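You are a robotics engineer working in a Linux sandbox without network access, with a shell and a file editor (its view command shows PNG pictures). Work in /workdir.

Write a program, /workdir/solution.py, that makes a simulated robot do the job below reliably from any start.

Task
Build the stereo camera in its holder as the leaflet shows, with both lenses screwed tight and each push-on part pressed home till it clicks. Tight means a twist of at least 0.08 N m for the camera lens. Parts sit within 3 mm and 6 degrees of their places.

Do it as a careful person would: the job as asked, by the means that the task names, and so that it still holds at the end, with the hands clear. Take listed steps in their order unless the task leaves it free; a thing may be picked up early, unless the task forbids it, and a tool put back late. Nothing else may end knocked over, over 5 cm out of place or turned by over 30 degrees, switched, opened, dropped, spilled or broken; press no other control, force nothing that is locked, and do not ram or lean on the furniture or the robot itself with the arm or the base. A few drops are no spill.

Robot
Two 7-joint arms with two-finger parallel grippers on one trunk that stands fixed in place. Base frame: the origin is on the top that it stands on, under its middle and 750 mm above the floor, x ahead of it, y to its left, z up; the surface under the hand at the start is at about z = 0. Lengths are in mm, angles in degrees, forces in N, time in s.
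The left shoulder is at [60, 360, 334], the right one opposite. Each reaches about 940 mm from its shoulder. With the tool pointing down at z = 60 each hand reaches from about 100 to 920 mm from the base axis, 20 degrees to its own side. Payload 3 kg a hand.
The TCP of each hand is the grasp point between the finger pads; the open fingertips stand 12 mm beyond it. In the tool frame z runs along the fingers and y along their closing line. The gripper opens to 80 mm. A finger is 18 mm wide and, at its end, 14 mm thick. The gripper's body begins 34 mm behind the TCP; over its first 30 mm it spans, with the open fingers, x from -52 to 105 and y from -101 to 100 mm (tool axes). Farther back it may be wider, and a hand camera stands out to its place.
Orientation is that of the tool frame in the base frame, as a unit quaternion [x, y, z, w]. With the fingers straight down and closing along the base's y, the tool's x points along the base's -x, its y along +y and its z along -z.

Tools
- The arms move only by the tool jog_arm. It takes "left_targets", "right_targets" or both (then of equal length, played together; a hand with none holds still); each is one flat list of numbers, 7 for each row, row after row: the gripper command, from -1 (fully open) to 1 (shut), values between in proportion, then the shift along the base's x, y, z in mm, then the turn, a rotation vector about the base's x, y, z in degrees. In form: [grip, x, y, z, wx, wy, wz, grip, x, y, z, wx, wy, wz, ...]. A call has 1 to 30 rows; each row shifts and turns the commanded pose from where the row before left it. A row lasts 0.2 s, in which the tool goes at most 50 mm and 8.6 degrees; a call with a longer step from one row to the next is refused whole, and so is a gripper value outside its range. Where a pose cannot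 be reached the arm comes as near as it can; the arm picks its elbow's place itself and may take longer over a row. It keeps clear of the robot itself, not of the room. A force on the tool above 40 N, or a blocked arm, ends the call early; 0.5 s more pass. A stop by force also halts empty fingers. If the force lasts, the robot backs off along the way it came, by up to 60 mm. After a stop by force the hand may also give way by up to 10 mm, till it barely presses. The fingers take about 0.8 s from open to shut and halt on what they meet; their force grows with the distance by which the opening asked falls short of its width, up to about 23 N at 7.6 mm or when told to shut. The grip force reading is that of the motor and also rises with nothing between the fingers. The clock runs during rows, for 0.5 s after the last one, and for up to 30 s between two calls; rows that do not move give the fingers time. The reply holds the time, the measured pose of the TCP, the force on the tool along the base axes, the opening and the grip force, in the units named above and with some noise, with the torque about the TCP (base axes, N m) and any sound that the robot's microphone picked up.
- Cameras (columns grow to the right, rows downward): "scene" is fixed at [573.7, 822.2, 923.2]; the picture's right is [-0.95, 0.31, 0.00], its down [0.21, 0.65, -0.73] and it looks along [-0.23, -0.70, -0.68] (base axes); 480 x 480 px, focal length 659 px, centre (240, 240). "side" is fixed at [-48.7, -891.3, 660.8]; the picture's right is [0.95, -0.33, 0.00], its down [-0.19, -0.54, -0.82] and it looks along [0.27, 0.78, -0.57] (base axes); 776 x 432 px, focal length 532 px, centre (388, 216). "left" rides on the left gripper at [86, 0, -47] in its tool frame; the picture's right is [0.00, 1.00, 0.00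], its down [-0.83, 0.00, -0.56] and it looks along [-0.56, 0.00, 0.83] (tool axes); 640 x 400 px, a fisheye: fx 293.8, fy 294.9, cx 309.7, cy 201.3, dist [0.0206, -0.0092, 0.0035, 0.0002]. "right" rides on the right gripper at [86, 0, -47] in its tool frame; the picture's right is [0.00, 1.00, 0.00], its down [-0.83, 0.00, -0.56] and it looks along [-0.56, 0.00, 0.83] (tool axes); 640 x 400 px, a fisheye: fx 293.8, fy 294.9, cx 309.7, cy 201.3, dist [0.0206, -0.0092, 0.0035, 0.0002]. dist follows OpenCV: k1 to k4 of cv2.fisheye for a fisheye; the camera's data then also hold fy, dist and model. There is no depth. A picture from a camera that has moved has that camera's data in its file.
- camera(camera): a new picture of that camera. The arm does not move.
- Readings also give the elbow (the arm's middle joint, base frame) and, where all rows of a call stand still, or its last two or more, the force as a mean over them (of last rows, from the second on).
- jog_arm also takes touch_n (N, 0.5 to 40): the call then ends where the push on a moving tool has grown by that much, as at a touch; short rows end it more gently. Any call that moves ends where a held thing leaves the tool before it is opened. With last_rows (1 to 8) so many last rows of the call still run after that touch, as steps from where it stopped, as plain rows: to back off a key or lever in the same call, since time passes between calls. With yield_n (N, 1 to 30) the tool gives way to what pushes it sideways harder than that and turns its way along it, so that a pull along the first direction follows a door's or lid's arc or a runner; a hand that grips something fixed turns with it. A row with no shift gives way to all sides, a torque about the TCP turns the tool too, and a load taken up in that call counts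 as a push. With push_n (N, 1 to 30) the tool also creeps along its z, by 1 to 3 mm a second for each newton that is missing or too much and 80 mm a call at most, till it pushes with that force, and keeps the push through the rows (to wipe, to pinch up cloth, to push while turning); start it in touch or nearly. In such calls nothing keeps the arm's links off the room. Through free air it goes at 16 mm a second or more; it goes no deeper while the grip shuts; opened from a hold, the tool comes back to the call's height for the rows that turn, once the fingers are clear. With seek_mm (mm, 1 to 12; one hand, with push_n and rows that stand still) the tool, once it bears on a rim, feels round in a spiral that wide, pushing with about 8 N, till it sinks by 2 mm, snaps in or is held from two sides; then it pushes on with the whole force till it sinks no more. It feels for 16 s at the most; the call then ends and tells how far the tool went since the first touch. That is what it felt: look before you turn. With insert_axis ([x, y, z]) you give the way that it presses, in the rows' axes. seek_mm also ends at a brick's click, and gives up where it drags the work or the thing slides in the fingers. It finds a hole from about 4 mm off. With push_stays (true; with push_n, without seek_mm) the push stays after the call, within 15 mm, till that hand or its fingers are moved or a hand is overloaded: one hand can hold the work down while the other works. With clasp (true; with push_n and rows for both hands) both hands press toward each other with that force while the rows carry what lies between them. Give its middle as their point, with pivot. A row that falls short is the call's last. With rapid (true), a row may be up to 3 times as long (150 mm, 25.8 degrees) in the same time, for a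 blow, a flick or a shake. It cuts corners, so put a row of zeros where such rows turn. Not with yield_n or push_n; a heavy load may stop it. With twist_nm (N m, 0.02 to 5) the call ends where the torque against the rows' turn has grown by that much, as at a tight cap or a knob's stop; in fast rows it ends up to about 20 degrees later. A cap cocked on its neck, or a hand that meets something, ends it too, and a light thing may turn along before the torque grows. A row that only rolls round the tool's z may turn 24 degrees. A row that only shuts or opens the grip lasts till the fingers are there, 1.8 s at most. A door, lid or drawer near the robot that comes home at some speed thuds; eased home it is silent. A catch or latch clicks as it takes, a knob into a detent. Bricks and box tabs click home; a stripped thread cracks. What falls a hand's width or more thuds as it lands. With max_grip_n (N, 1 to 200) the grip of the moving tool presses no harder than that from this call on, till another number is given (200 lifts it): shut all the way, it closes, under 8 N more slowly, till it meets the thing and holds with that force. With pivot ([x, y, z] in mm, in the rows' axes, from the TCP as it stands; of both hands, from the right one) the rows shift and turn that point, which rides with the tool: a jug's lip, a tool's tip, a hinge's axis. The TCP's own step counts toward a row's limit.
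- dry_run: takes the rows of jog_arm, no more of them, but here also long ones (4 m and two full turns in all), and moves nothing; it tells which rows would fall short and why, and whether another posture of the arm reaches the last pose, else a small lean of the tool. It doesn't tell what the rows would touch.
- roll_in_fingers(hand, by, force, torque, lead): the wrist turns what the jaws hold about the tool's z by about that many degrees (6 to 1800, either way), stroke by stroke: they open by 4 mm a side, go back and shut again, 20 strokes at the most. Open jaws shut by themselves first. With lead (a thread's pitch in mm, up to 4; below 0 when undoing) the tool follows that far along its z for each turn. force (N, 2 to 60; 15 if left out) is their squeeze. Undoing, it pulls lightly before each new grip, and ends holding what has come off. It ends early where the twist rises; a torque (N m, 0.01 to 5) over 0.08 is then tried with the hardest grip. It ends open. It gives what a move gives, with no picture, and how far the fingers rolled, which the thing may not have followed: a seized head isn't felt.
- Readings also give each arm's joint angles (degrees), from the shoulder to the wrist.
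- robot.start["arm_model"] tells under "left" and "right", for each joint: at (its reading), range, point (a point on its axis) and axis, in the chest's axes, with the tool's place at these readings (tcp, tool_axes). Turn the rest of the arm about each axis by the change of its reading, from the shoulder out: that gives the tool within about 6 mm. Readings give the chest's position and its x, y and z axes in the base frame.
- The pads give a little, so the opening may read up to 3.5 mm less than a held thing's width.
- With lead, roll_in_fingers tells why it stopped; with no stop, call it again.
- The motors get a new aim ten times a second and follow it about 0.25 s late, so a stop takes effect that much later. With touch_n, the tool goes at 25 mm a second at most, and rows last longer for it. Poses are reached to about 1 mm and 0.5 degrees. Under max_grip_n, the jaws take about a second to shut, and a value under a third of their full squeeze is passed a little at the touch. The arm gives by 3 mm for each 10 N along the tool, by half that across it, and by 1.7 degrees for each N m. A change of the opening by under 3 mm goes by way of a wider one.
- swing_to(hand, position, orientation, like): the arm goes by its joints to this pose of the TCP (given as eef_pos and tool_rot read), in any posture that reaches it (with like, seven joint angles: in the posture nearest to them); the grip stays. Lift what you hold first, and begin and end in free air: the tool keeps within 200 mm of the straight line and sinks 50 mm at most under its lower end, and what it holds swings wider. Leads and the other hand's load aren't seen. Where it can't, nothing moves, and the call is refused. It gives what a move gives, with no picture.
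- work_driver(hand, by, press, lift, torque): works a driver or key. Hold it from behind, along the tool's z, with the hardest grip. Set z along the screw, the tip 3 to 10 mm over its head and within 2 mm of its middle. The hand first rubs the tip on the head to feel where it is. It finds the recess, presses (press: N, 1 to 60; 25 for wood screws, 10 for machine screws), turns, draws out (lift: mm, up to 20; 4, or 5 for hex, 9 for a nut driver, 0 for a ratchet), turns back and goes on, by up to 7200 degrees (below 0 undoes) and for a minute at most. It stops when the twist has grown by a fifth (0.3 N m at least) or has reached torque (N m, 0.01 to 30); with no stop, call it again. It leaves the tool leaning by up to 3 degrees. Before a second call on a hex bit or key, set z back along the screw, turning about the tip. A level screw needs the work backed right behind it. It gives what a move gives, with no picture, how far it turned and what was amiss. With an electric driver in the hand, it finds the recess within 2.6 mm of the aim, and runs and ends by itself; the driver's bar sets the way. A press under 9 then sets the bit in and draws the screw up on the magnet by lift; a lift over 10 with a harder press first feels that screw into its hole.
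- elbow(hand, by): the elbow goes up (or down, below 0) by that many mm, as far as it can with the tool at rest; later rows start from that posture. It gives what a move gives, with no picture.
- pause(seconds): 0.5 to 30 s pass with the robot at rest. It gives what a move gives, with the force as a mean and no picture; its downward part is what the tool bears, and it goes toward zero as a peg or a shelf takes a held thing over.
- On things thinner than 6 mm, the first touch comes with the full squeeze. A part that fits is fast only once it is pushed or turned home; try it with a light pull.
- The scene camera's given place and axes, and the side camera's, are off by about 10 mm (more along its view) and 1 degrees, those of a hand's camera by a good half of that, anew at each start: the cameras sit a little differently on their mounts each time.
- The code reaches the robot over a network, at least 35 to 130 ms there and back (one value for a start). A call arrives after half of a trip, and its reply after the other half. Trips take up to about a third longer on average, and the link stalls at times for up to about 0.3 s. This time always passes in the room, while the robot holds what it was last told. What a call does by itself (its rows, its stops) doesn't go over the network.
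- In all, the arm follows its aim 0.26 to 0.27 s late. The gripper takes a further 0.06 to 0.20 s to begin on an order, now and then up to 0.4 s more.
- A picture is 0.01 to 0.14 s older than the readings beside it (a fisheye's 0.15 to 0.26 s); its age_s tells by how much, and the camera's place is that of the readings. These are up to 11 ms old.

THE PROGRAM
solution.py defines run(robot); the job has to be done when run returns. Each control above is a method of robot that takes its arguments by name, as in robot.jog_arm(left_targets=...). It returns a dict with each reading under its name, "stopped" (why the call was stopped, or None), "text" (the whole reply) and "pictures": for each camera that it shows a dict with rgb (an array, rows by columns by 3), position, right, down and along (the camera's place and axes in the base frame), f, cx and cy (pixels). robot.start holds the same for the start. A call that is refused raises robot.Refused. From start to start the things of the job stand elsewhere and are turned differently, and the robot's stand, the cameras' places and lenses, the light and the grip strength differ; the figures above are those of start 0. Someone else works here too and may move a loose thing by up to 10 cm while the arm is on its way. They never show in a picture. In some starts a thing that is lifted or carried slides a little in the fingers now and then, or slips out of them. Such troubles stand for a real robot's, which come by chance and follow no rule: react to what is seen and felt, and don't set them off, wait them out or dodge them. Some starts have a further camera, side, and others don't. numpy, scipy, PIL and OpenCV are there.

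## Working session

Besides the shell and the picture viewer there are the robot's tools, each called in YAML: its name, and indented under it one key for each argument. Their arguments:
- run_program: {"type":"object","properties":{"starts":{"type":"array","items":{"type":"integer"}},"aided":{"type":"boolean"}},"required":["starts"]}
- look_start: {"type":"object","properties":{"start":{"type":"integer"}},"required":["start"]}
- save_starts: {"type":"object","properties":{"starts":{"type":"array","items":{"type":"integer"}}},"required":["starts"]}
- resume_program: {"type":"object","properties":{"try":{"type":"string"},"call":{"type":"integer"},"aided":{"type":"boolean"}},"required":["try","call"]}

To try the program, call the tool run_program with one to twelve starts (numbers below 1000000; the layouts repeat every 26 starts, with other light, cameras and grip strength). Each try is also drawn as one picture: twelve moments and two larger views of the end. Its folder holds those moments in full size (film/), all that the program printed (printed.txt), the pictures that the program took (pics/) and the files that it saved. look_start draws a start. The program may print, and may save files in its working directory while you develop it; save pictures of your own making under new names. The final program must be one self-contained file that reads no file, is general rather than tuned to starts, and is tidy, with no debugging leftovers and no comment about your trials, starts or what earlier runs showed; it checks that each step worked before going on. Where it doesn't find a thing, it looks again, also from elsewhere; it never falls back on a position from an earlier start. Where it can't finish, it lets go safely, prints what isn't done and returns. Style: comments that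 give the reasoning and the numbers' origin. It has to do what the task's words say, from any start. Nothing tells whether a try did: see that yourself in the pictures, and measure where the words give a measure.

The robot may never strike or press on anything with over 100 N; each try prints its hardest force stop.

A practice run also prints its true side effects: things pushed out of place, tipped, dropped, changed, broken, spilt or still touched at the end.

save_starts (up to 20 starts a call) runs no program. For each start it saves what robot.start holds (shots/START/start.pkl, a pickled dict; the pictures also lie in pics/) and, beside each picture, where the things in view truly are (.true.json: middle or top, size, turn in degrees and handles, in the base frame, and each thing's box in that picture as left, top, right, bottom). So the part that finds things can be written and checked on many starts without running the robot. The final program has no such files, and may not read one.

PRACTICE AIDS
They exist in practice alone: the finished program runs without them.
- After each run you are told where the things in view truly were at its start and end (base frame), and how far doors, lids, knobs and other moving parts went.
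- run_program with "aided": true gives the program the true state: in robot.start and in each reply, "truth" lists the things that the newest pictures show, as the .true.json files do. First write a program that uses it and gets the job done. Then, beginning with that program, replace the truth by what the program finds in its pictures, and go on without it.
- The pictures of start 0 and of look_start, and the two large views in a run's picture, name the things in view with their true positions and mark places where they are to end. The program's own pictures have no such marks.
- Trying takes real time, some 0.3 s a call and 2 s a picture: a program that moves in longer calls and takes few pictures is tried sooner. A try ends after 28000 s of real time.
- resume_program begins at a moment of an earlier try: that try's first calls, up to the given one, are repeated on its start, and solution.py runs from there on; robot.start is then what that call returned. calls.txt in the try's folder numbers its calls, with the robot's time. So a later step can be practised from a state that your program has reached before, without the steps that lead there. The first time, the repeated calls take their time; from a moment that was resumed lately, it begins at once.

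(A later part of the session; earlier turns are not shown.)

```bash
cd /workdir; mkdir -p dev; cat > dev/base.py <<'E'
import numpy as np, cv2, math, time, pickle
from scipy.spatial.transform import Rotation as Rot
np.set_printoptions(suppress=True, precision=2, linewidth=200)
DOWN = Rot.from_quat([0,1,0,0])
def down(yaw=0., pitch=0.):
    return Rot.from_euler('z',yaw,degrees=True)*Rot.from_euler('y',-pitch,degrees=True)*DOWN
class Arm:
    def __init__(s, robot, name):
        s.r=robot; s.n=name; s.last=robot.start; s.g=-1.
    @property
    def pos(s): return np.array(s.last[s.n+'_eef_pos'],float)
    @property
    def rot(s): return Rot.from_quat(s.last[s.n+'_tool_rot'])
    def jog(s, rows, **kw):
        s.last=s.r.jog_arm(**{s.n+'_targets':[float(v) for r in rows for v in r]}, **kw)
        if s.last['stopped']: print('STOP',s.last['stopped'])
        return s.last
    def go(s,p,R=None,step=40.,rstep=8.,**kw):
        d=np.array(p,float)-s.pos
        w=np.degrees((R*s.rot.inv()).as_rotvec()) if R is not None else np.zeros(3)
        n=max(1,int(np.ceil(max(np.linalg.norm(d)/step,np.linalg.norm(w)/rstep))))
        k=n
        while k>0:
            m=min(k,30); k-=m
            s.jog([[s.g,*(d/n),*(w/n)]]*m,**kw)
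        return s.last
    def pic(s):
        r=s.r.camera(camera=s.n); return r['pictures'][s.n]
E
cat dev/base.py > solution.py; cat >> solution.py <<'E'
def run(robot):
    L=Arm(robot,'left'); R=Arm(robot,'right')
    print(robot.start.get('truth'))
    r=L.go([480,0,400],down()); print(r['text']); print(r.keys(), list(r['pictures']))
    for p,pitch in [([450,100,330],15),([480,20,280],15),([480,200,280],15),([470,20,190],15),([470,200,190],15),([470,110,130],15)]:
        r=L.go(p,down(0,pitch)); print(L.pos, L.rot.as_quat())
        L.pic()
    print(r['text'])
    for p in [[400,110,200],[330,-50,200],[330,-50,100],[330,30,80],[330,-130,80],[460,-50,130],[380,150,100],[260,110,100]]:
        r=L.go(p,down(0,0 if p[0]<450 else -20)); print(L.pos)
        L.pic()
    r=robot.camera(camera='scene'); print(r['text'])
E
```

```text
(no output)
```

run_program:
  starts: [0]
  aided: true

```text
start 0: the program ran to its end; ended at 24 s after 30 calls; force stops 0; side effects: none; picture: runs/003_start0/film.png
truly, at the start (base frame, mm): heat sink middle [93.0, 113.0, 7.0], turned -83.0 degrees; image sensor middle [318.0, 108.0, 6.0], turned -102.0 degrees; lens mount middle [416.0, 123.0, 9.0], turned -89.0 degrees; image sensor middle [342.0, 186.0, 6.0], turned -89.0 degrees; lens mount middle [434.0, 181.0, 9.0], turned -98.0 degrees; tracking marker middle [430.0, -411.0, 25.0], turned -97.0 degrees; tracking marker middle [426.0, -447.0, 25.0], turned -97.0 degrees; tracking marker middle [422.0, -483.0, 25.0], turned -97.0 degrees; tracking marker middle [418.0, -519.0, 25.0], turned -97.0 degrees; processor module middle [226.0, 110.0, 10.0], turned -108.0 degrees; pattern projector middle [142.0, 258.0, 17.0], turned -117.0 degrees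; camera lens middle [444.0, -297.0, 29.0], turned -97.0 degrees; camera lens middle [437.0, -357.0, 29.0], turned -97.0 degrees; camera cover middle [411.0, -52.0, 22.0], turned -95.0 degrees; lens hood middle [300.0, -329.0, 15.0], turned -84.0 degrees; work lamp middle [327.0, -252.0, 9.0], turned -98.0 degrees
truly, at the end (base frame, mm): heat sink middle [93.0, 113.0, 7.0], turned -83.0 degrees; image sensor middle [318.0, 108.0, 6.0], turned -102.0 degrees; lens mount middle [416.0, 123.0, 9.0], turned -89.0 degrees; image sensor middle [342.0, 186.0, 6.0], turned -89.0 degrees; lens mount middle [434.0, 181.0, 9.0], turned -98.0 degrees; tracking marker middle [430.0, -411.0, 25.0], turned -97.0 degrees; tracking marker middle [426.0, -447.0, 25.0], turned -97.0 degrees; tracking marker middle [422.0, -483.0, 25.0], turned -97.0 degrees; tracking marker middle [418.0, -519.0, 25.0], turned -97.0 degrees; processor module middle [226.0, 110.0, 10.0], turned -108.0 degrees; pattern projector middle [142.0, 258.0, 17.0], turned -117.0 degrees; camera lens middle [444.0, -297.0, 29.0], turned -97.0 degrees; camera lens middle [437.0, -357.0, 29.0], turned -97.0 degrees; camera cover middle [411.0, -52.0, 22.0], turned -95.0 degrees; lens hood middle [300.0, -329.0, 15.0], turned -84.0 degrees; work lamp middle [327.0, -252.0, 9.0], turned -98.0 degrees
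mp', 'centre': [327.0, -252.0, 9.0], 'size': [22.0, 22.0, 18.0], 'yaw': -98.0, 'tilt': 0, 'foot_top_z': [0.0, 18.0]}]
time: 1.5
left_eef_pos: [478.3, -1.0, 399.7]
left_tool_rot: [0.0, 1.0, -0.001, 0.002]
left_contact_force: [-0.5, -0.4, 0.0]
left_moment: [0.02, -0.03, -0.02]
left_grip_width: 79.7
left_grip_force: 0.1
left_joint angles: [33.4, -1.6, 7.4, 110.4, 0.1, 71.0, 40.7]
left_elbow: [115.4, 312.0, 652.0]
right_eef_pos: [335.4, -520.5, 305.0]
right_tool_rot: [0.0, 1.0, 0.0, 0.0]
right_contact_force: [0.1, 0.1, -0.3]
right_moment: [-0.01, 0.01, 0.01]
right_grip_width: 79.7
right_grip_force: 0.1
right_joint angles: [-34.5, -41.1, 4.2, 160.0, 3.2, 61.0, -32.9]
right_elbow: [-55.4, -273.3, 626.4]
left joints allow a turn about the tool's z of: [250.0, -70.0]
chest position: [-0.1, -0.1, 334.0]
chest axes: [[1.0, 0.0, 0.0], [0.0, 1.0, 0.0], [0.0, 0.0, 1.0]]
dict_keys(['stopped', 'text', 'time', 'left_eef_pos', 'left_tool_rot', 'left_contact_force', 'left_moment', 'left_grip_width', 'left_grip_force', 'left_joint angles', 'left_elbow', 'right_eef_pos', 'right_tool_rot', 'right_contact_force', 'right_moment', 'right_grip_width', 'right_grip_force', 'right_joint angles', 'right_elbow', "left joints allow a turn about the tool's z of", 'chest position', 'chest axes', 'truth', 'pictures']) []
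[452.7  98.9 329.3] [0.   0.99 0.   0.13]
[476.6  21.5 280. ] [-0.    0.99  0.    0.13]
[481.4 202.5 282.3] [ 0.    0.99 -0.    0.13]
[470.1  16.7 191.2] [0.   0.99 0.   0.13]
[467.  201.7 188.9] [-0.    0.99  0.    0.13]
[472.  111.2 132.7] [-0.    0.99  0.    0.13]
time: 11.1
left_eef_pos: [472.0, 111.2, 132.7]
left_tool_rot: [-0.004, 0.991, 0.001, 0.13]
left_contact_force: [-0.4, 0.6, 0.9]
left_moment: [-0.01, 0.02, 0.02]
left_grip_width: 79.7
left_grip_force: 0.1
left_joint angles: [21.4, 7.9, 7.0, 147.2, -35.2, 14.3, 62.1]
left_elbow: [170.2, 308.1, 636.6]
right_eef_pos: [335.1, -520.9, 305.1]
right_tool_rot: [0.0, 1.0, 0.0, 0.0]
right_contact_force: [0.7, 0.5, 0.3]
right_moment: [-0.02, 0.0, 0.02]
right_grip_width: 79.7
right_grip_force: 0.0
right_joint angles: [-34.5, -41.2, 4.1, 160.1, 3.1, 61.0, -32.9]
right_elbow: [-57.2, -272.2, 627.1]
left joints allow a turn about the tool's z of: [280.0, -60.0]
chest position: [-0.1, -0.1, 334.0]
chest axes: [[1.0, 0.0, 0.0], [0.0, 1.0, 0.0], [0.0, 0.0, 1.0]]
[400.5 105.2 199.5]
[327.2 -45.5 196.2]
[334.3 -49.6 100.6]
[329.8  29.5  80.5]
[ 331.2 -129.4   78.4]
[457.1 -50.  131. ]
[381.7 148.1  99.2]
[261.7 109.7 100.1]
taken
```

```bash
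cd /workdir; ls -R runs/003_start0; cat runs/003_start0/calls.txt | cut -c1-200 | head; cat > dev/mont.py <<'E'
import sys,cv2,numpy as np,glob
# mont.py out scale cols rot files...
out,sc,cols,rot=sys.argv[1],float(sys.argv[2]),int(sys.argv[3]),int(sys.argv[4])
ims=[]
for f in sys.argv[5:]:
    im=cv2.imread(f)
    if rot: im=im[::-1,::-1].copy()
    im=cv2.resize(im,None,fx=sc,fy=sc,interpolation=cv2.INTER_CUBIC if sc>1 else cv2.INTER_AREA)
    cv2.putText(im,f.split('/')[-1][:-4],(5,18),0,0.55,(0,255,255),1)
    ims.append(im)
h=max(i.shape[0] for i in ims); w=max(i.shape[1] for i in ims)
ims=[cv2.copyMakeBorder(i,0,h-i.shape[0],0,w-i.shape[1],0) for i in ims]
while len(ims)%cols: ims.append(np.zeros_like(ims[0]))
cv2.imwrite(out,np.vstack([np.hstack(ims[i:i+cols]) for i in range(0,len(ims),cols)]))
E
python3 dev/mont.py v/a.png 1.2 2 1 $(ls runs/003_start0/pics/*left.png | sed -n 2,7p)
```

```text
runs/003_start0:
calls.txt
film
film.png
pics
printed.txt
solution.py

runs/003_start0/film:
00_0s.png
01_6s.png
02_6s.png
03_11s.png
04_11s.png
05_17s.png
06_17s.png
07_23s.png
08_23s.png
09_24s.png
10_24s.png
11_24s.png

runs/003_start0/pics:
000_left.json
000_left.png
000_right.json
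000_right.png
000_scene.json
000_scene.png
000_side.json
000_side.png
003_left.json
003_left.png
005_left.json
005_left.png
008_left.json
008_left.png
010_left.json
010_left.png
012_left.json
012_left.png
015_left.json
015_left.png
017_left.json
017_left.png
019_left.json
019_left.png
021_left.json
021_left.png
024_left.json
024_left.png
026_left.json
026_left.png
028_left.json
028_left.png
030_left.json
030_left.png
033_left.json
033_left.png
034_scene.json
034_scene.png
1 1.5 s jog_arm
2 2.9 s jog_arm
3 3.0 s camera
4 4.2 s jog_arm
5 4.2 s camera
6 5.9 s jog_arm
7 5.9 s camera
8 7.9 s jog_arm
9 8.0 s camera
10 9.8 s jog_arm
```

View /workdir/v/a.png

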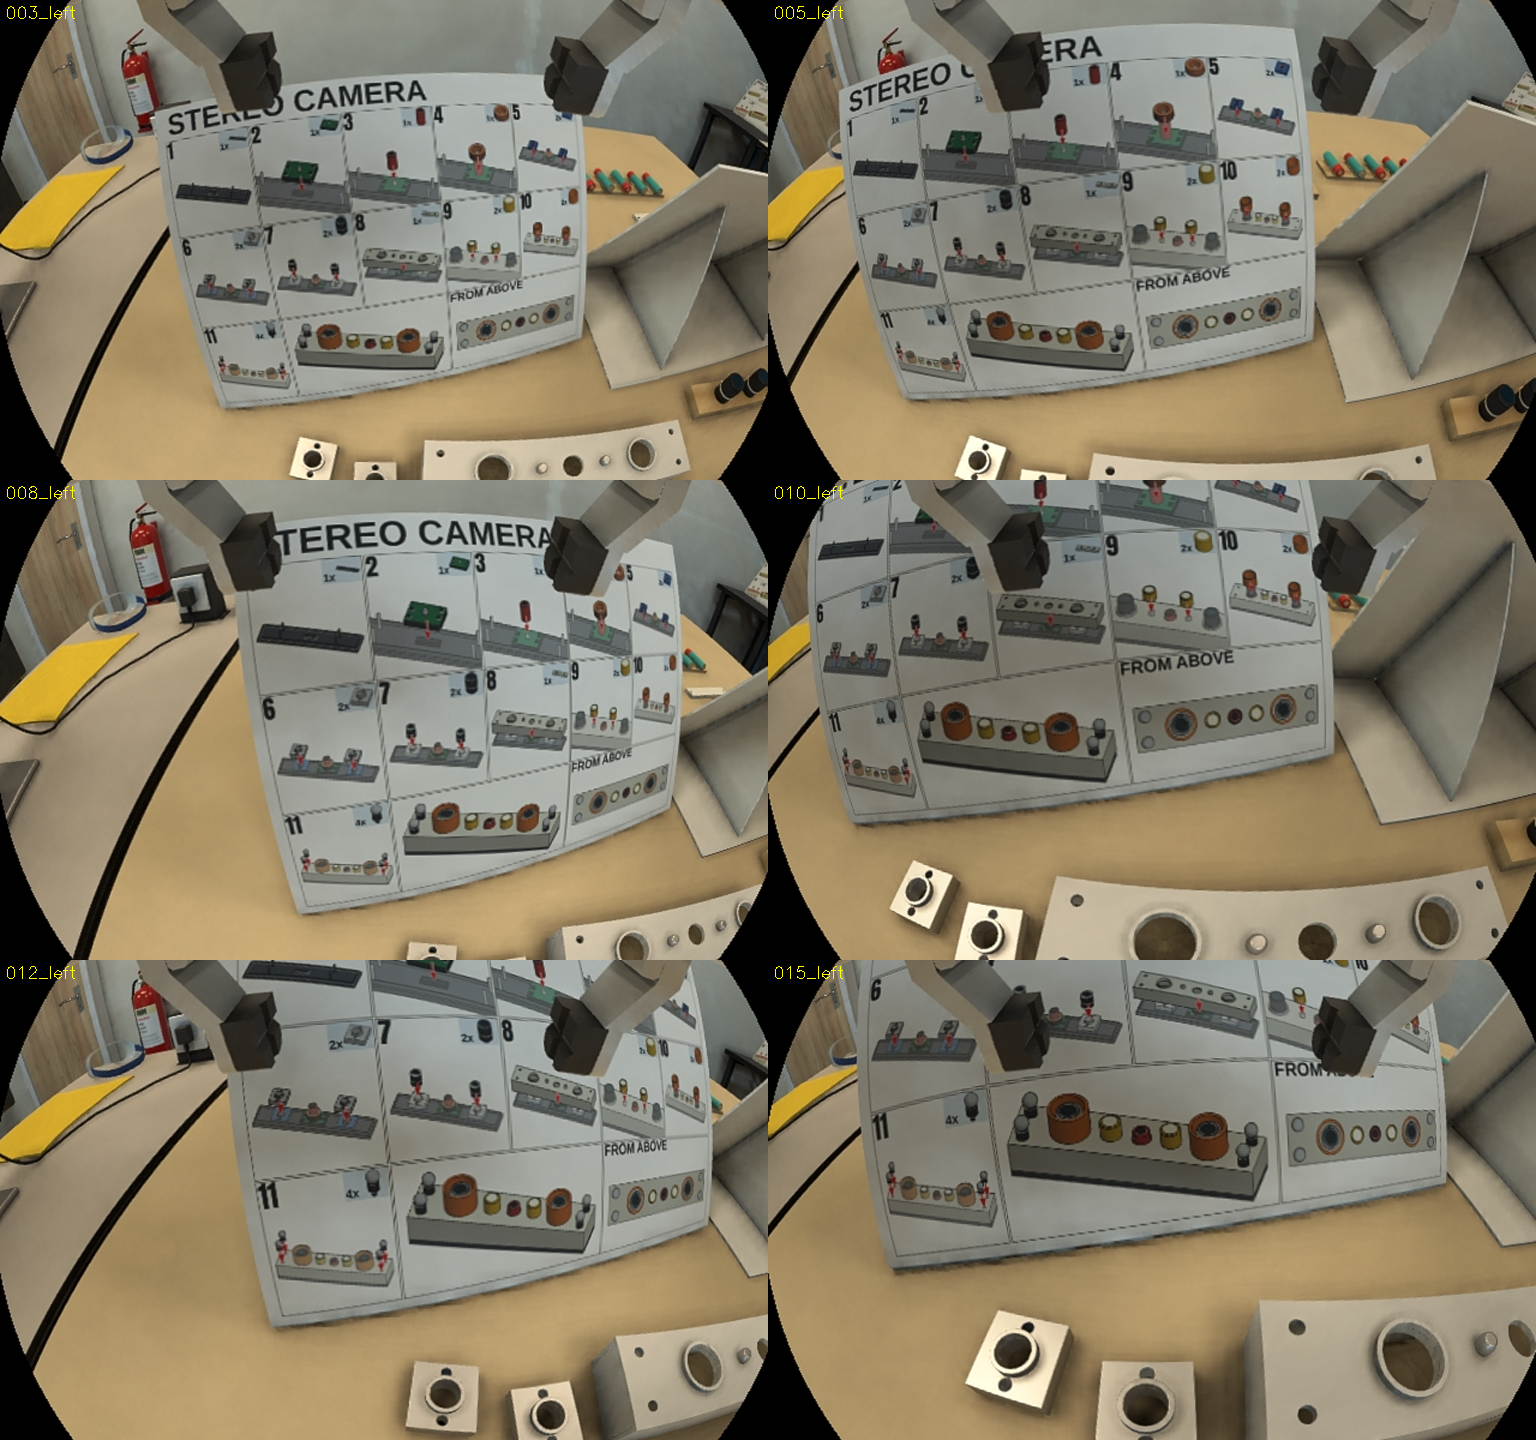

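```bash
cd /workdir; python3 dev/mont.py v/a.png 1.5 2 1 $(ls runs/003_start0/pics/*left.png | sed -n 8,11p); python3 dev/mont.py v/b.png 1.5 2 1 $(ls runs/003_start0/pics/*left.png | sed -n 12,15p)
```

```text
(no output)
```

View /workdir/v/a.png

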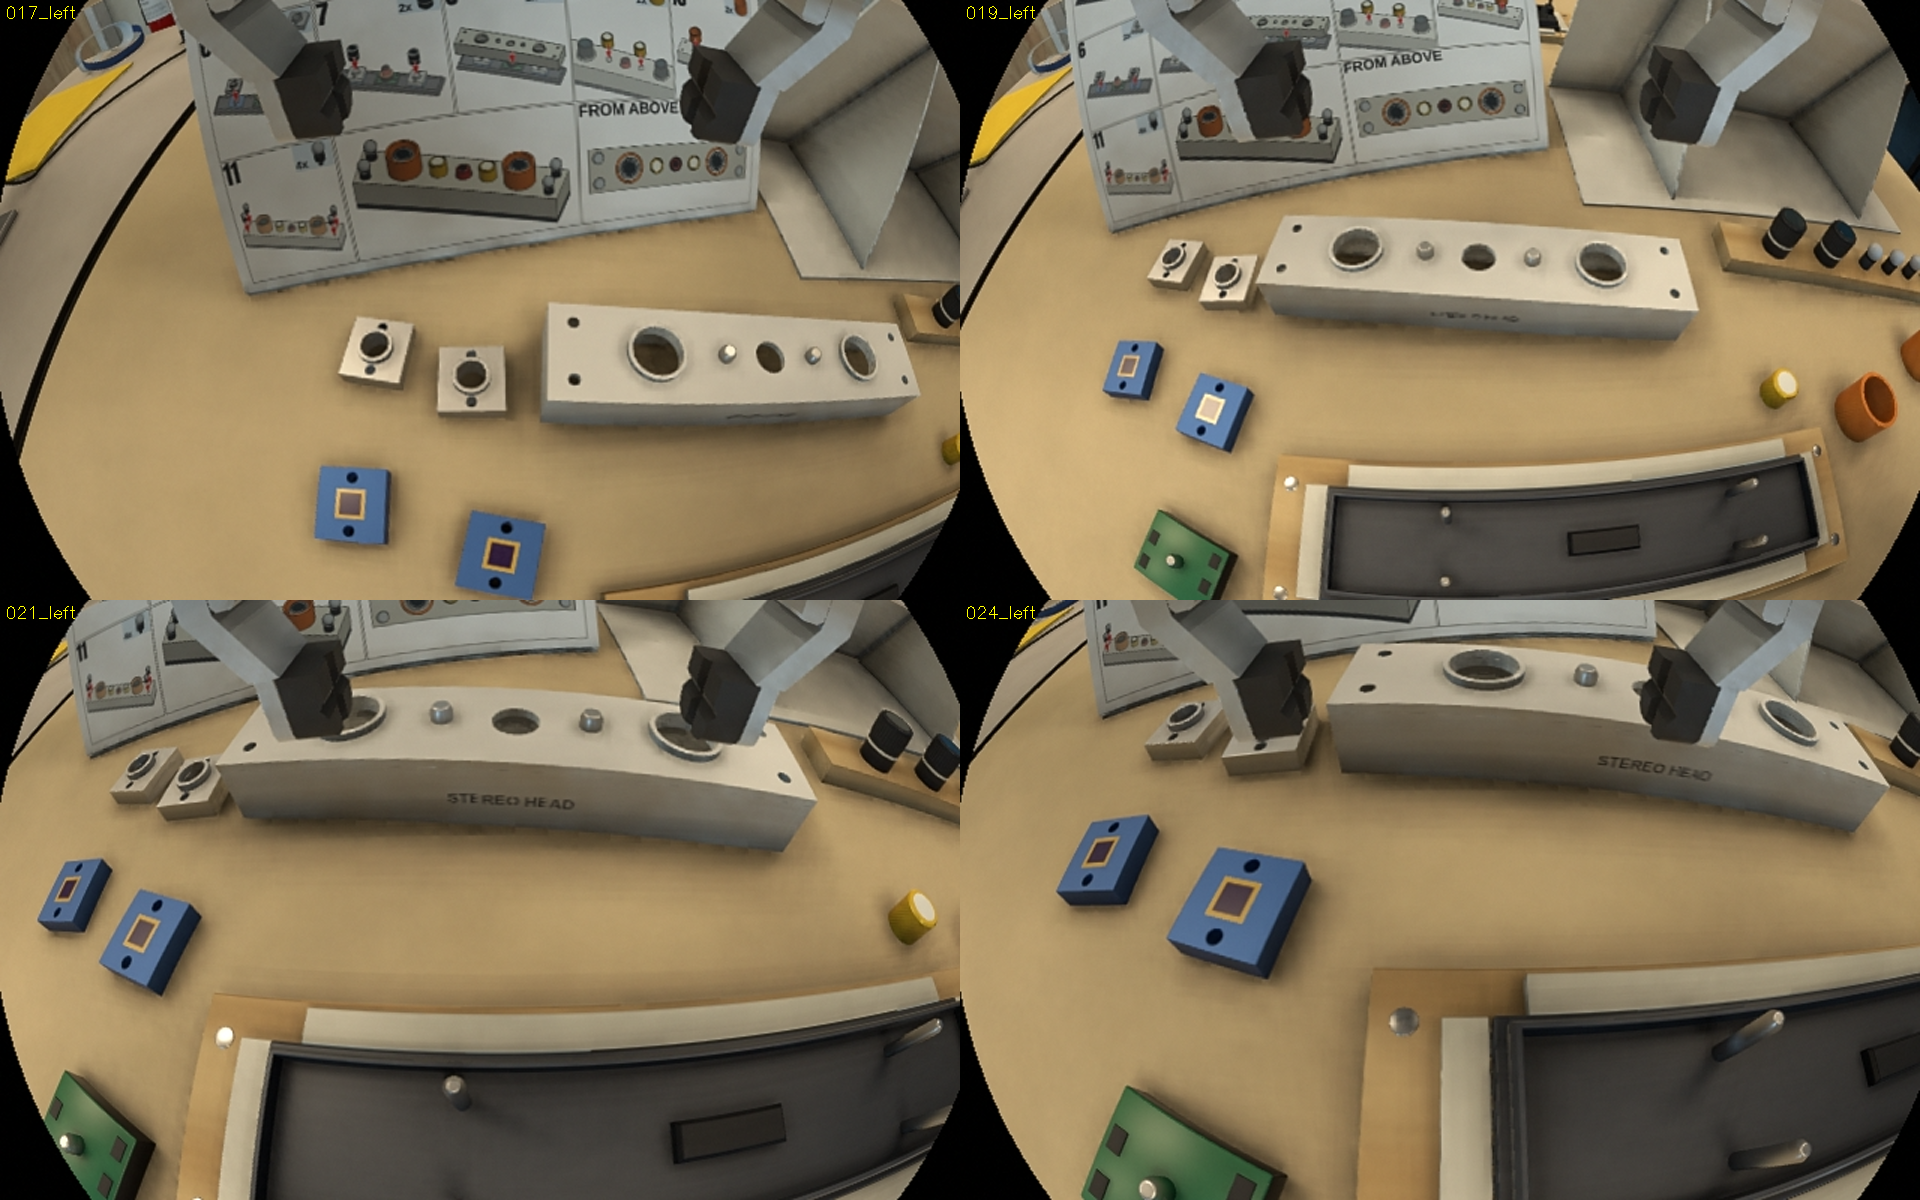

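View /workdir/v/b.png

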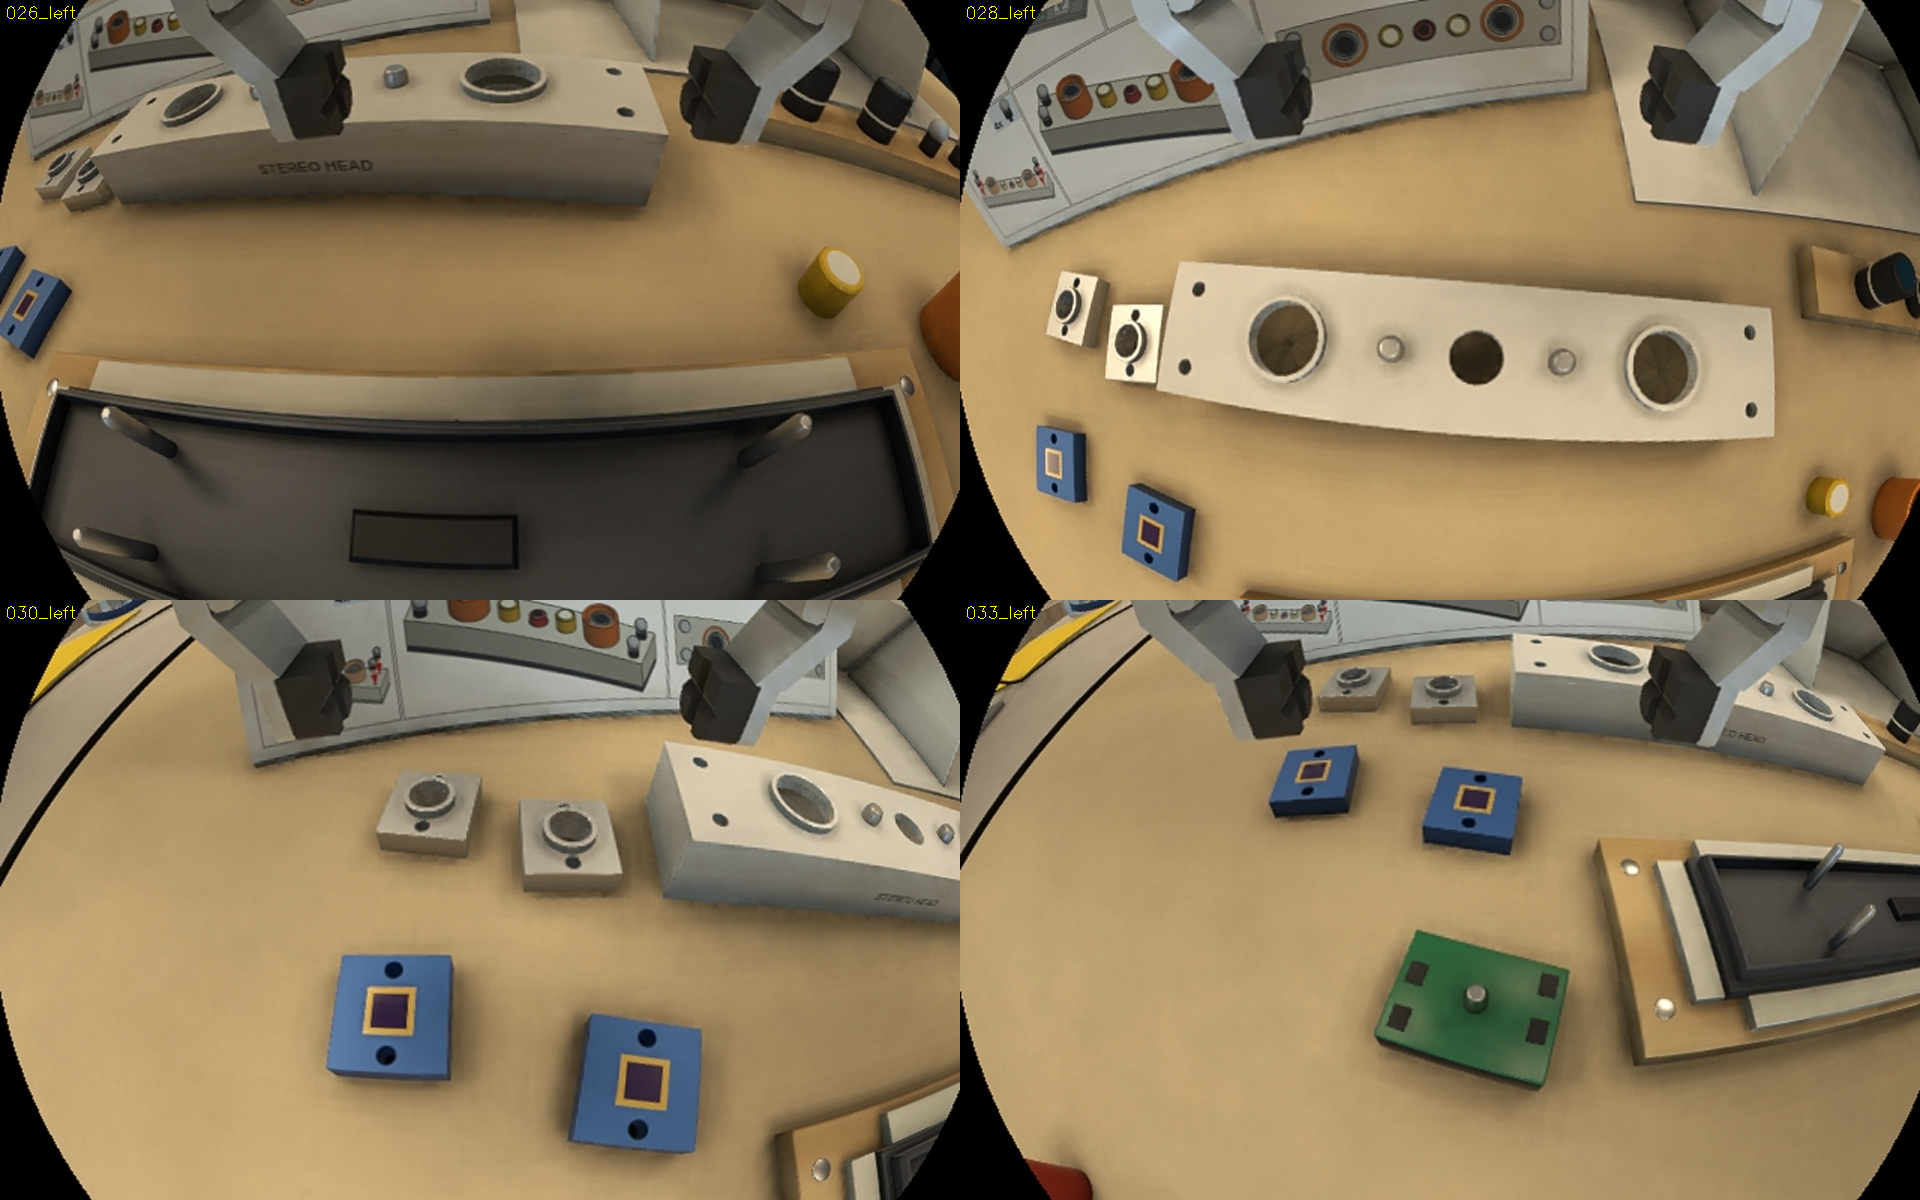

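View /workdir/runs/003_start0/film.png

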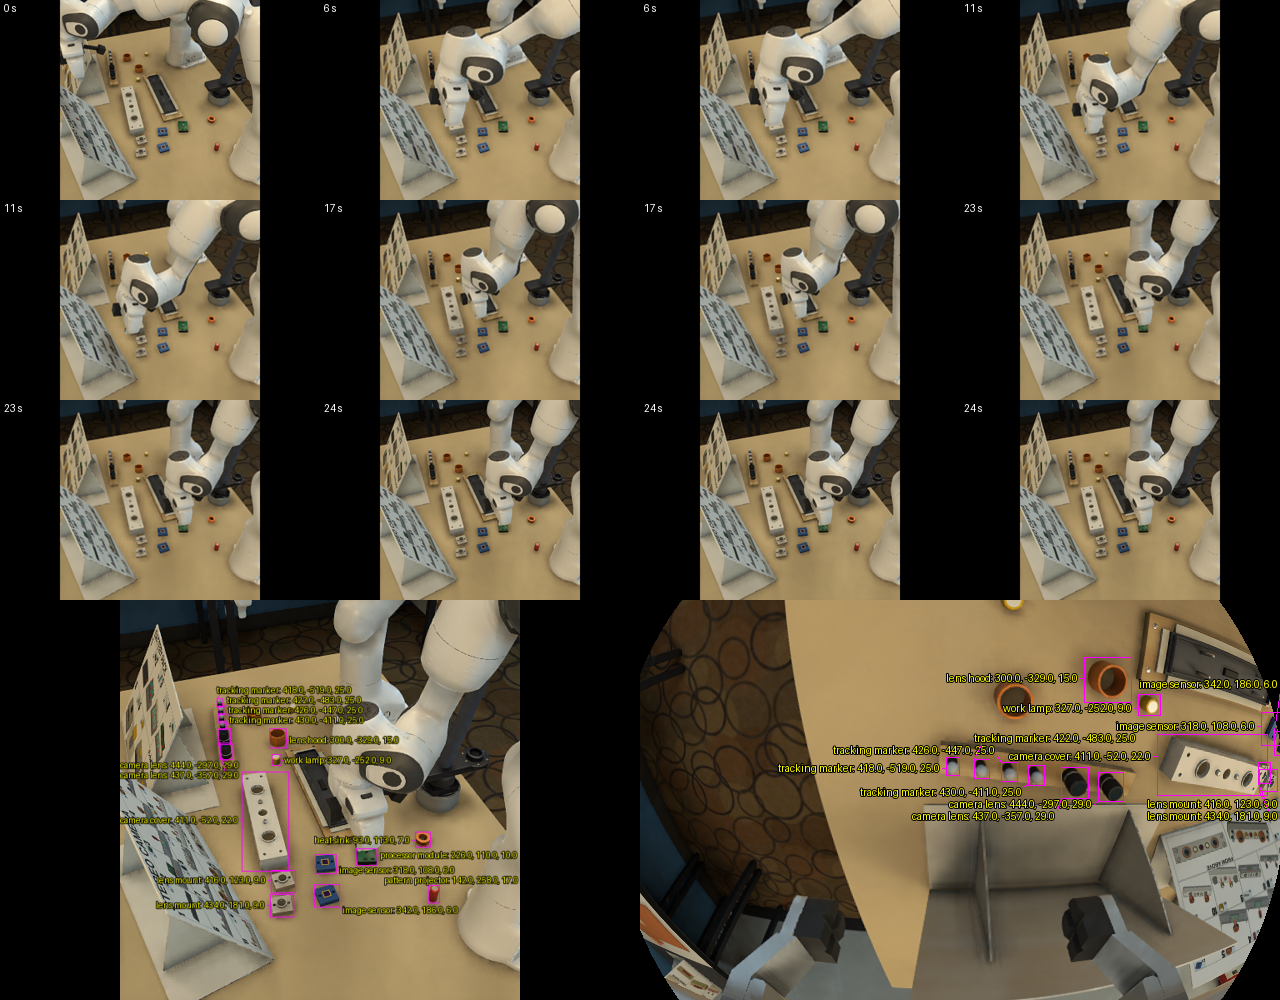

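```bash
cd /workdir; head -c 1500 runs/003_start0/printed.txt; cat runs/003_start0/pics/026_left.json; python3 - <<'E'
import cv2,numpy as np
a=cv2.imread('runs/003_start0/pics/008_left.png')[::-1,::-1]
b=cv2.imread('runs/003_start0/pics/005_left.png')[::-1,::-1]
c=cv2.imread('runs/003_start0/pics/010_left.png')[::-1,::-1]
o=[cv2.resize(a[50:260,200:500],None,fx=3.2,fy=3.2,interpolation=cv2.INTER_CUBIC),cv2.resize(b[40:250,170:470],None,fx=3.2,fy=3.2,interpolation=cv2.INTER_CUBIC)]
o2=[cv2.resize(c[40:250,30:330],None,fx=3.2,fy=3.2,interpolation=cv2.INTER_CUBIC),cv2.resize(c[30:240,180:480],None,fx=3.2,fy=3.2,interpolation=cv2.INTER_CUBIC)]
cv2.imwrite('v/a.png',np.vstack([np.hstack(o),np.hstack(o2)]))
E
```

```text
[{'name': 'heat sink', 'centre': [93.0, 113.0, 7.0], 'size': [32.0, 32.0, 14.0], 'yaw': -83.0, 'tilt': 0, 'foot_top_z': [0.0, 14.0]}, {'name': 'image sensor', 'centre': [318.0, 108.0, 6.0], 'size': [38.0, 40.0, 11.0], 'yaw': -102.0, 'tilt': 0, 'foot_top_z': [0.0, 11.0]}, {'name': 'lens mount', 'centre': [416.0, 123.0, 9.0], 'size': [38.0, 40.0, 17.0], 'yaw': -89.0, 'tilt': 0, 'foot_top_z': [0.0, 17.0]}, {'name': 'image sensor', 'centre': [342.0, 186.0, 6.0], 'size': [38.0, 40.0, 11.0], 'yaw': -89.0, 'tilt': 0, 'foot_top_z': [0.0, 11.0]}, {'name': 'lens mount', 'centre': [434.0, 181.0, 9.0], 'size': [38.0, 40.0, 17.0], 'yaw': -98.0, 'tilt': 0, 'foot_top_z': [0.0, 17.0]}, {'name': 'tracking marker', 'centre': [430.0, -411.0, 25.0], 'size': [16.0, 16.0, 37.0], 'yaw': -97.0, 'tilt': 0, 'foot_top_z': [6.0, 43.0]}, {'name': 'tracking marker', 'centre': [426.0, -447.0, 25.0], 'size': [16.0, 16.0, 37.0], 'yaw': -97.0, 'tilt': 0, 'foot_top_z': [6.0, 43.0]}, {'name': 'tracking marker', 'centre': [422.0, -483.0, 25.0], 'size': [16.0, 16.0, 37.0], 'yaw': -97.0, 'tilt':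 0, 'foot_top_z': [6.0, 43.0]}, {'name': 'tracking marker', 'centre': [418.0, -519.0, 25.0], 'size': [16.0, 16.0, 37.0], 'yaw': -97.0, 'tilt': 0, 'foot_top_z': [6.0, 43.0]}, {'name': 'processor module', 'centre': [226.0, 110.0, 10.0], 'size': [54.0, 40.0, 20.0], 'yaw': -108.0, 'tilt': 0, 'foot_top_z': [0.0, 20.0]}, {'name': 'pattern projector', 'centre': [142.0, 258.0, 17.0], 'size': [18.0, 18.0, 34.0], 'yaw': -117.0, 'tilt{"position": [244.9, -129.1, 124.8], "right": [0.0065, 1.0, 0.006], "down": [0.8239, -0.0087, 0.5667], "along": [0.5667, 0.0012, -0.8239], "f": 293.8, "cx": 309.7, "cy": 201.3, "fy": 294.9, "dist": [0.0206, -0.0092, 0.0035, 0.0002], "model": "fisheye", "age_s": 0.185}
```

View /workdir/v/a.png

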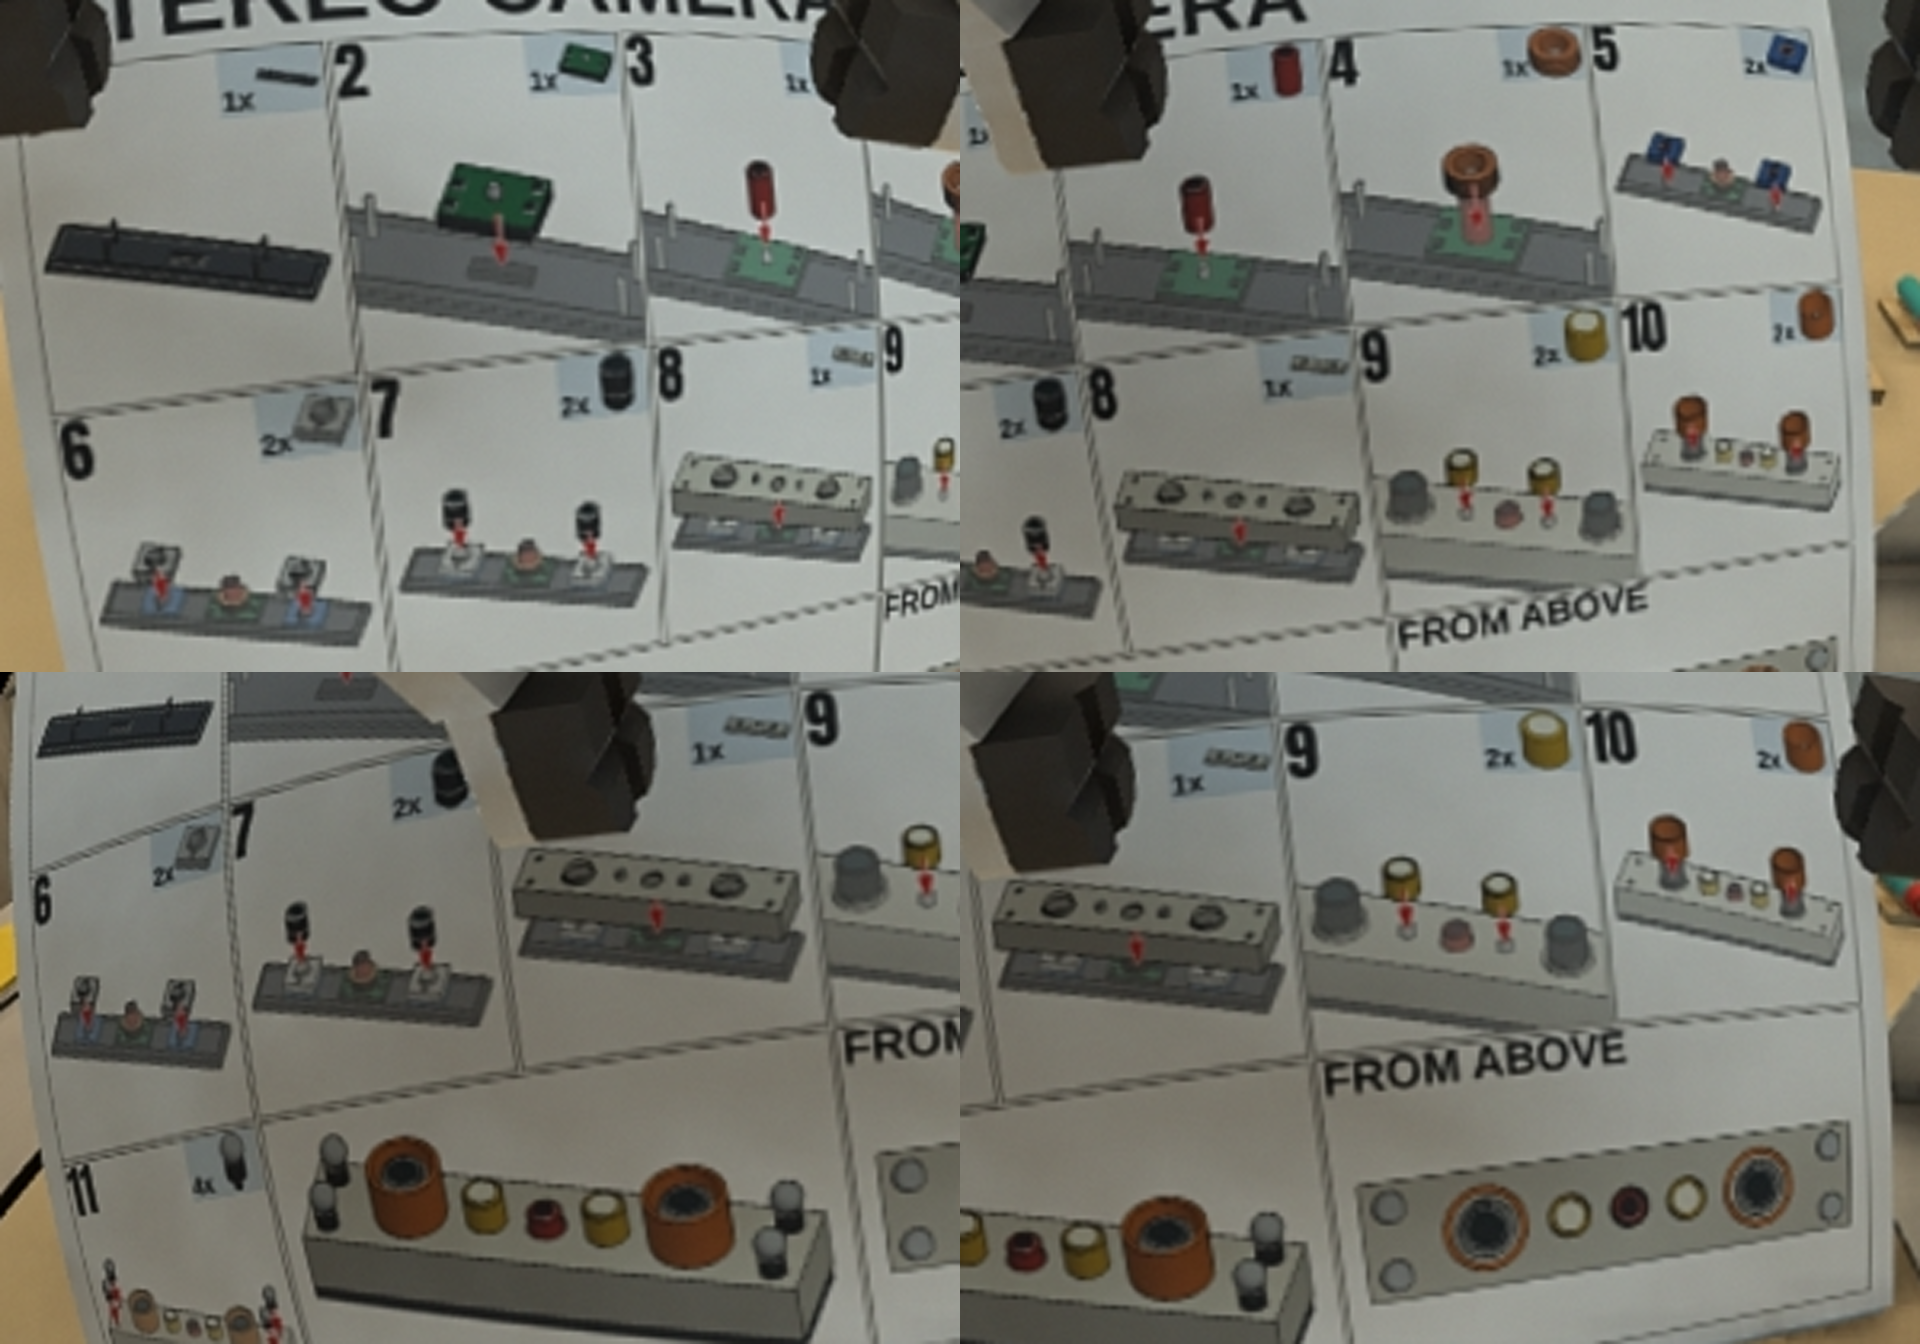

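```bash
cd /workdir; cat dev/base.py > solution.py; cat >> solution.py <<'E'
import os
def run(robot):
    print(os.getcwd(), os.listdir('.'), [m for m in dir(robot) if not m.startswith('_')])
    L=Arm(robot,'left'); R=Arm(robot,'right')
    def err(tag,p,Rr): print(tag, L.last['time'], L.pos-np.array(p), np.degrees((L.rot*Rr.inv()).as_rotvec()), L.last['left_contact_force'])
    L.go([480,0,400],down())
    for p,y in [([330,-50,200],0),([330,100,120],30),([250,0,150],-30)]:
        L.go(p,down(y)); err('go',p,down(y))
        for i in range(3):
            L.last=robot.pause(seconds=0.5); err(' pause',p,down(y))
        L.jog([[-1,0,0,0,0,0,0]]*2); err(' zero',p,down(y))
        for i in range(3):
            L.go(p,down(y)); err(' again',p,down(y))
    for p,y in [([330,-50,200],0),([330,100,120],30),([250,0,150],-30)]:
        d=np.array(p)-L.pos; w=np.degrees((down(y)*L.rot.inv()).as_rotvec()); n=8
        L.jog([[-1,*(d/n),*(w/n)]]*n+[[-1,0,0,0,0,0,0]]*4); err('zeros4',p,down(y))
        L.last=robot.pause(seconds=0.5); err(' pause',p,down(y))
    p=L.pos; Rr=L.rot
    for d in [[0.3,0,0],[0.3,0,0],[0.3,0,0],[0,0.5,0],[0,0.5,0],[0,1,0],[0,0,-1],[-2,0,0],[0,0,-20],[0,0,-20]]:
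        q=L.pos; L.jog([[-1,*d,0,0,0]]); print(d,L.pos-q,L.pos-p)
    print(L.last['text'])
    print(robot.dry_run(left_targets=[-1,0,-800,0,0,0,0]))
    print(robot.dry_run(left_targets=[-1,0,0,0,0,0,170])['text'])
    print(robot.dry_run(left_targets=[-1,0,0,0,0,0,-170])['text'])
    print(robot.dry_run(left_targets=[-1,-200,0,-50,0,0,0])['text'])
    for g in [-0.5,0,0.5,0.9,1,-1]:
        t=L.last['time']; L.jog([[g,0,0,0,0,0,0]]); print(g,L.last['left_grip_width'],L.last['left_grip_force'],L.last['time']-t); L.pic()
E
```

```text
(no output)
```

run_program:
  starts: [0]

```text
start 0: the program ran to its end; ended at 56 s after 57 calls; force stops 0; side effects: none; picture: runs/004_start0/film.png
truly, at the start (base frame, mm): heat sink middle [93.0, 113.0, 7.0], turned -83.0 degrees; image sensor middle [318.0, 108.0, 6.0], turned -102.0 degrees; lens mount middle [416.0, 123.0, 9.0], turned -89.0 degrees; image sensor middle [342.0, 186.0, 6.0], turned -89.0 degrees; lens mount middle [434.0, 181.0, 9.0], turned -98.0 degrees; tracking marker middle [430.0, -411.0, 25.0], turned -97.0 degrees; tracking marker middle [426.0, -447.0, 25.0], turned -97.0 degrees; tracking marker middle [422.0, -483.0, 25.0], turned -97.0 degrees; tracking marker middle [418.0, -519.0, 25.0], turned -97.0 degrees; processor module middle [226.0, 110.0, 10.0], turned -108.0 degrees; pattern projector middle [142.0, 258.0, 17.0], turned -117.0 degrees; camera lens middle [444.0, -297.0, 29.0], turned -97.0 degrees; camera lens middle [437.0, -357.0, 29.0], turned -97.0 degrees; camera cover middle [411.0, -52.0, 22.0], turned -95.0 degrees; lens hood middle [300.0, -329.0, 15.0], turned -84.0 degrees; work lamp middle [327.0, -252.0, 9.0], turned -98.0 degrees
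truly, at the end (base frame, mm): heat sink middle [93.0, 113.0, 7.0], turned -83.0 degrees; image sensor middle [318.0, 108.0, 6.0], turned -102.0 degrees; lens mount middle [416.0, 123.0, 9.0], turned -89.0 degrees; image sensor middle [342.0, 186.0, 6.0], turned -89.0 degrees; lens mount middle [434.0, 181.0, 9.0], turned -98.0 degrees; tracking marker middle [430.0, -411.0, 25.0], turned -97.0 degrees; tracking marker middle [426.0, -447.0, 25.0], turned -97.0 degrees; tracking marker middle [422.0, -483.0, 25.0], turned -97.0 degrees; tracking marker middle [418.0, -519.0, 25.0], turned -97.0 degrees; processor module middle [226.0, 110.0, 10.0], turned -108.0 degrees; pattern projector middle [142.0, 258.0, 17.0], turned -117.0 degrees; camera lens middle [444.0, -297.0, 29.0], turned -97.0 degrees; camera lens middle [437.0, -357.0, 29.0], turned -97.0 degrees; camera cover middle [411.0, -52.0, 22.0], turned -95.0 degrees; lens hood middle [300.0, -329.0, 15.0], turned -84.0 degrees; work lamp middle [327.0, -252.0, 9.0], turned -98.0 degrees
1 -1.9] [ 0.   -0.23 -0.23] [0.6, 0.1, 0.0]
zeros4 34.6 [-0.6 -2.1  2.2] [0.   0.   0.02] [0.2, 0.2, 0.0]
 pause 35.7 [-0.6 -2.1  2.2] [0.   0.   0.02] [1.3, -0.9, -0.3]
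zeros4 38.7 [-0.1  1.1  0.5] [-0.14 -0.08 -0.02] [0.1, 0.1, -0.4]
 pause 40.0 [-0.1  1.1  0.6] [-0.14 -0.08 -0.02] [-0.1, -0.8, -1.4]
[0.3, 0, 0] [ 0.7 -0.6 -0.2] [ 0.7 -0.6 -0.2]
[0.3, 0, 0] [ 0.  -0.1  0. ] [ 0.7 -0.7 -0.2]
[0.3, 0, 0] [0. 0. 0.] [ 0.7 -0.7 -0.2]
[0, 0.5, 0] [ 1.5  0.7 -1.2] [ 2.2  0.  -1.4]
[0, 0.5, 0] [-0.8  1.2  0.3] [ 1.4  1.2 -1.1]
[0, 1, 0] [0.5 1.  0. ] [ 1.9  2.2 -1.1]
[0, 0, -1] [0.  0.  0.1] [ 1.9  2.2 -1. ]
[-2, 0, 0] [-1.6  0.6 -1.6] [ 0.3  2.8 -2.6]
[0, 0, -20] [  0.5   0.9 -21.2] [  0.8   3.7 -23.8]
[0, 0, -20] [ -1.3   0.  -18.9] [ -0.5   3.7 -42.7]
time: 48.0
left_eef_pos: [249.4, 4.8, 107.9]
left_tool_rot: [0.259, 0.966, 0.0, 0.001]
left_contact_force: [0.3, 0.4, -0.7]
left_moment: [-0.04, -0.04, 0.02]
left_grip_width: 79.7
left_grip_force: 0.1
left_joint angles: [43.5, 3.6, 17.8, 155.8, -3.1, 20.7, 34.2]
left_elbow: [113.8, 274.3, 644.5]
right_eef_pos: [335.4, -520.4, 305.1]
right_tool_rot: [-0.001, 1.0, 0.0, 0.0]
right_contact_force: [1.0, 0.8, -0.3]
right_moment: [0.0, 0.03, 0.02]
right_grip_width: 79.7
right_grip_force: 0.0
right_joint angles: [-34.5, -41.1, 4.2, 160.1, 3.1, 61.0, -32.9]
right_elbow: [-56.6, -271.6, 627.4]
left joints allow a turn about the tool's z of: [240.0, -80.0]
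chest position: [-0.1, -0.1, 334.0]
chest axes: [[1.0, 0.0, 0.0], [0.0, 1.0, 0.0], [0.0, 0.0, 1.0]]
{'stopped': None, 'text': 'left hand would fall short: row 1 (row 1: the arm would meet the other arm; short by 475.0 mm and 0.0 degrees; no clear posture reaches the last pose from here)', 'left hand would fall short': 'row 1 (row 1: the arm would meet the other arm; short by 475.0 mm and 0.0 degrees; no clear posture reaches the last pose from here)', 'pictures': {}}
left hand would fall short: row 1 (row 1: the arm would meet the robot's body; short by 1.0 mm and 35.0 degrees; another posture of the arm reaches the last pose)
every row is in reach
left hand would fall short: row 1 (row 1: the arm would meet the robot's body; short by 19.0 mm and 0.0 degrees; no clear posture reaches the last pose from here; it does with the tool turned by [-4.0, 14.0, 0.0] degrees about the base axes)
-0.5 60.1 0.0 1.2999999999999972
0 40.0 0.0 1.1000000000000014
0.5 20.0 0.0 1.3000000000000043
0.9 4.0 0.1 1.0999999999999943
1 0.0 17.8 1.2000000000000028
-1 80.1 0.0 1.6000000000000014
```

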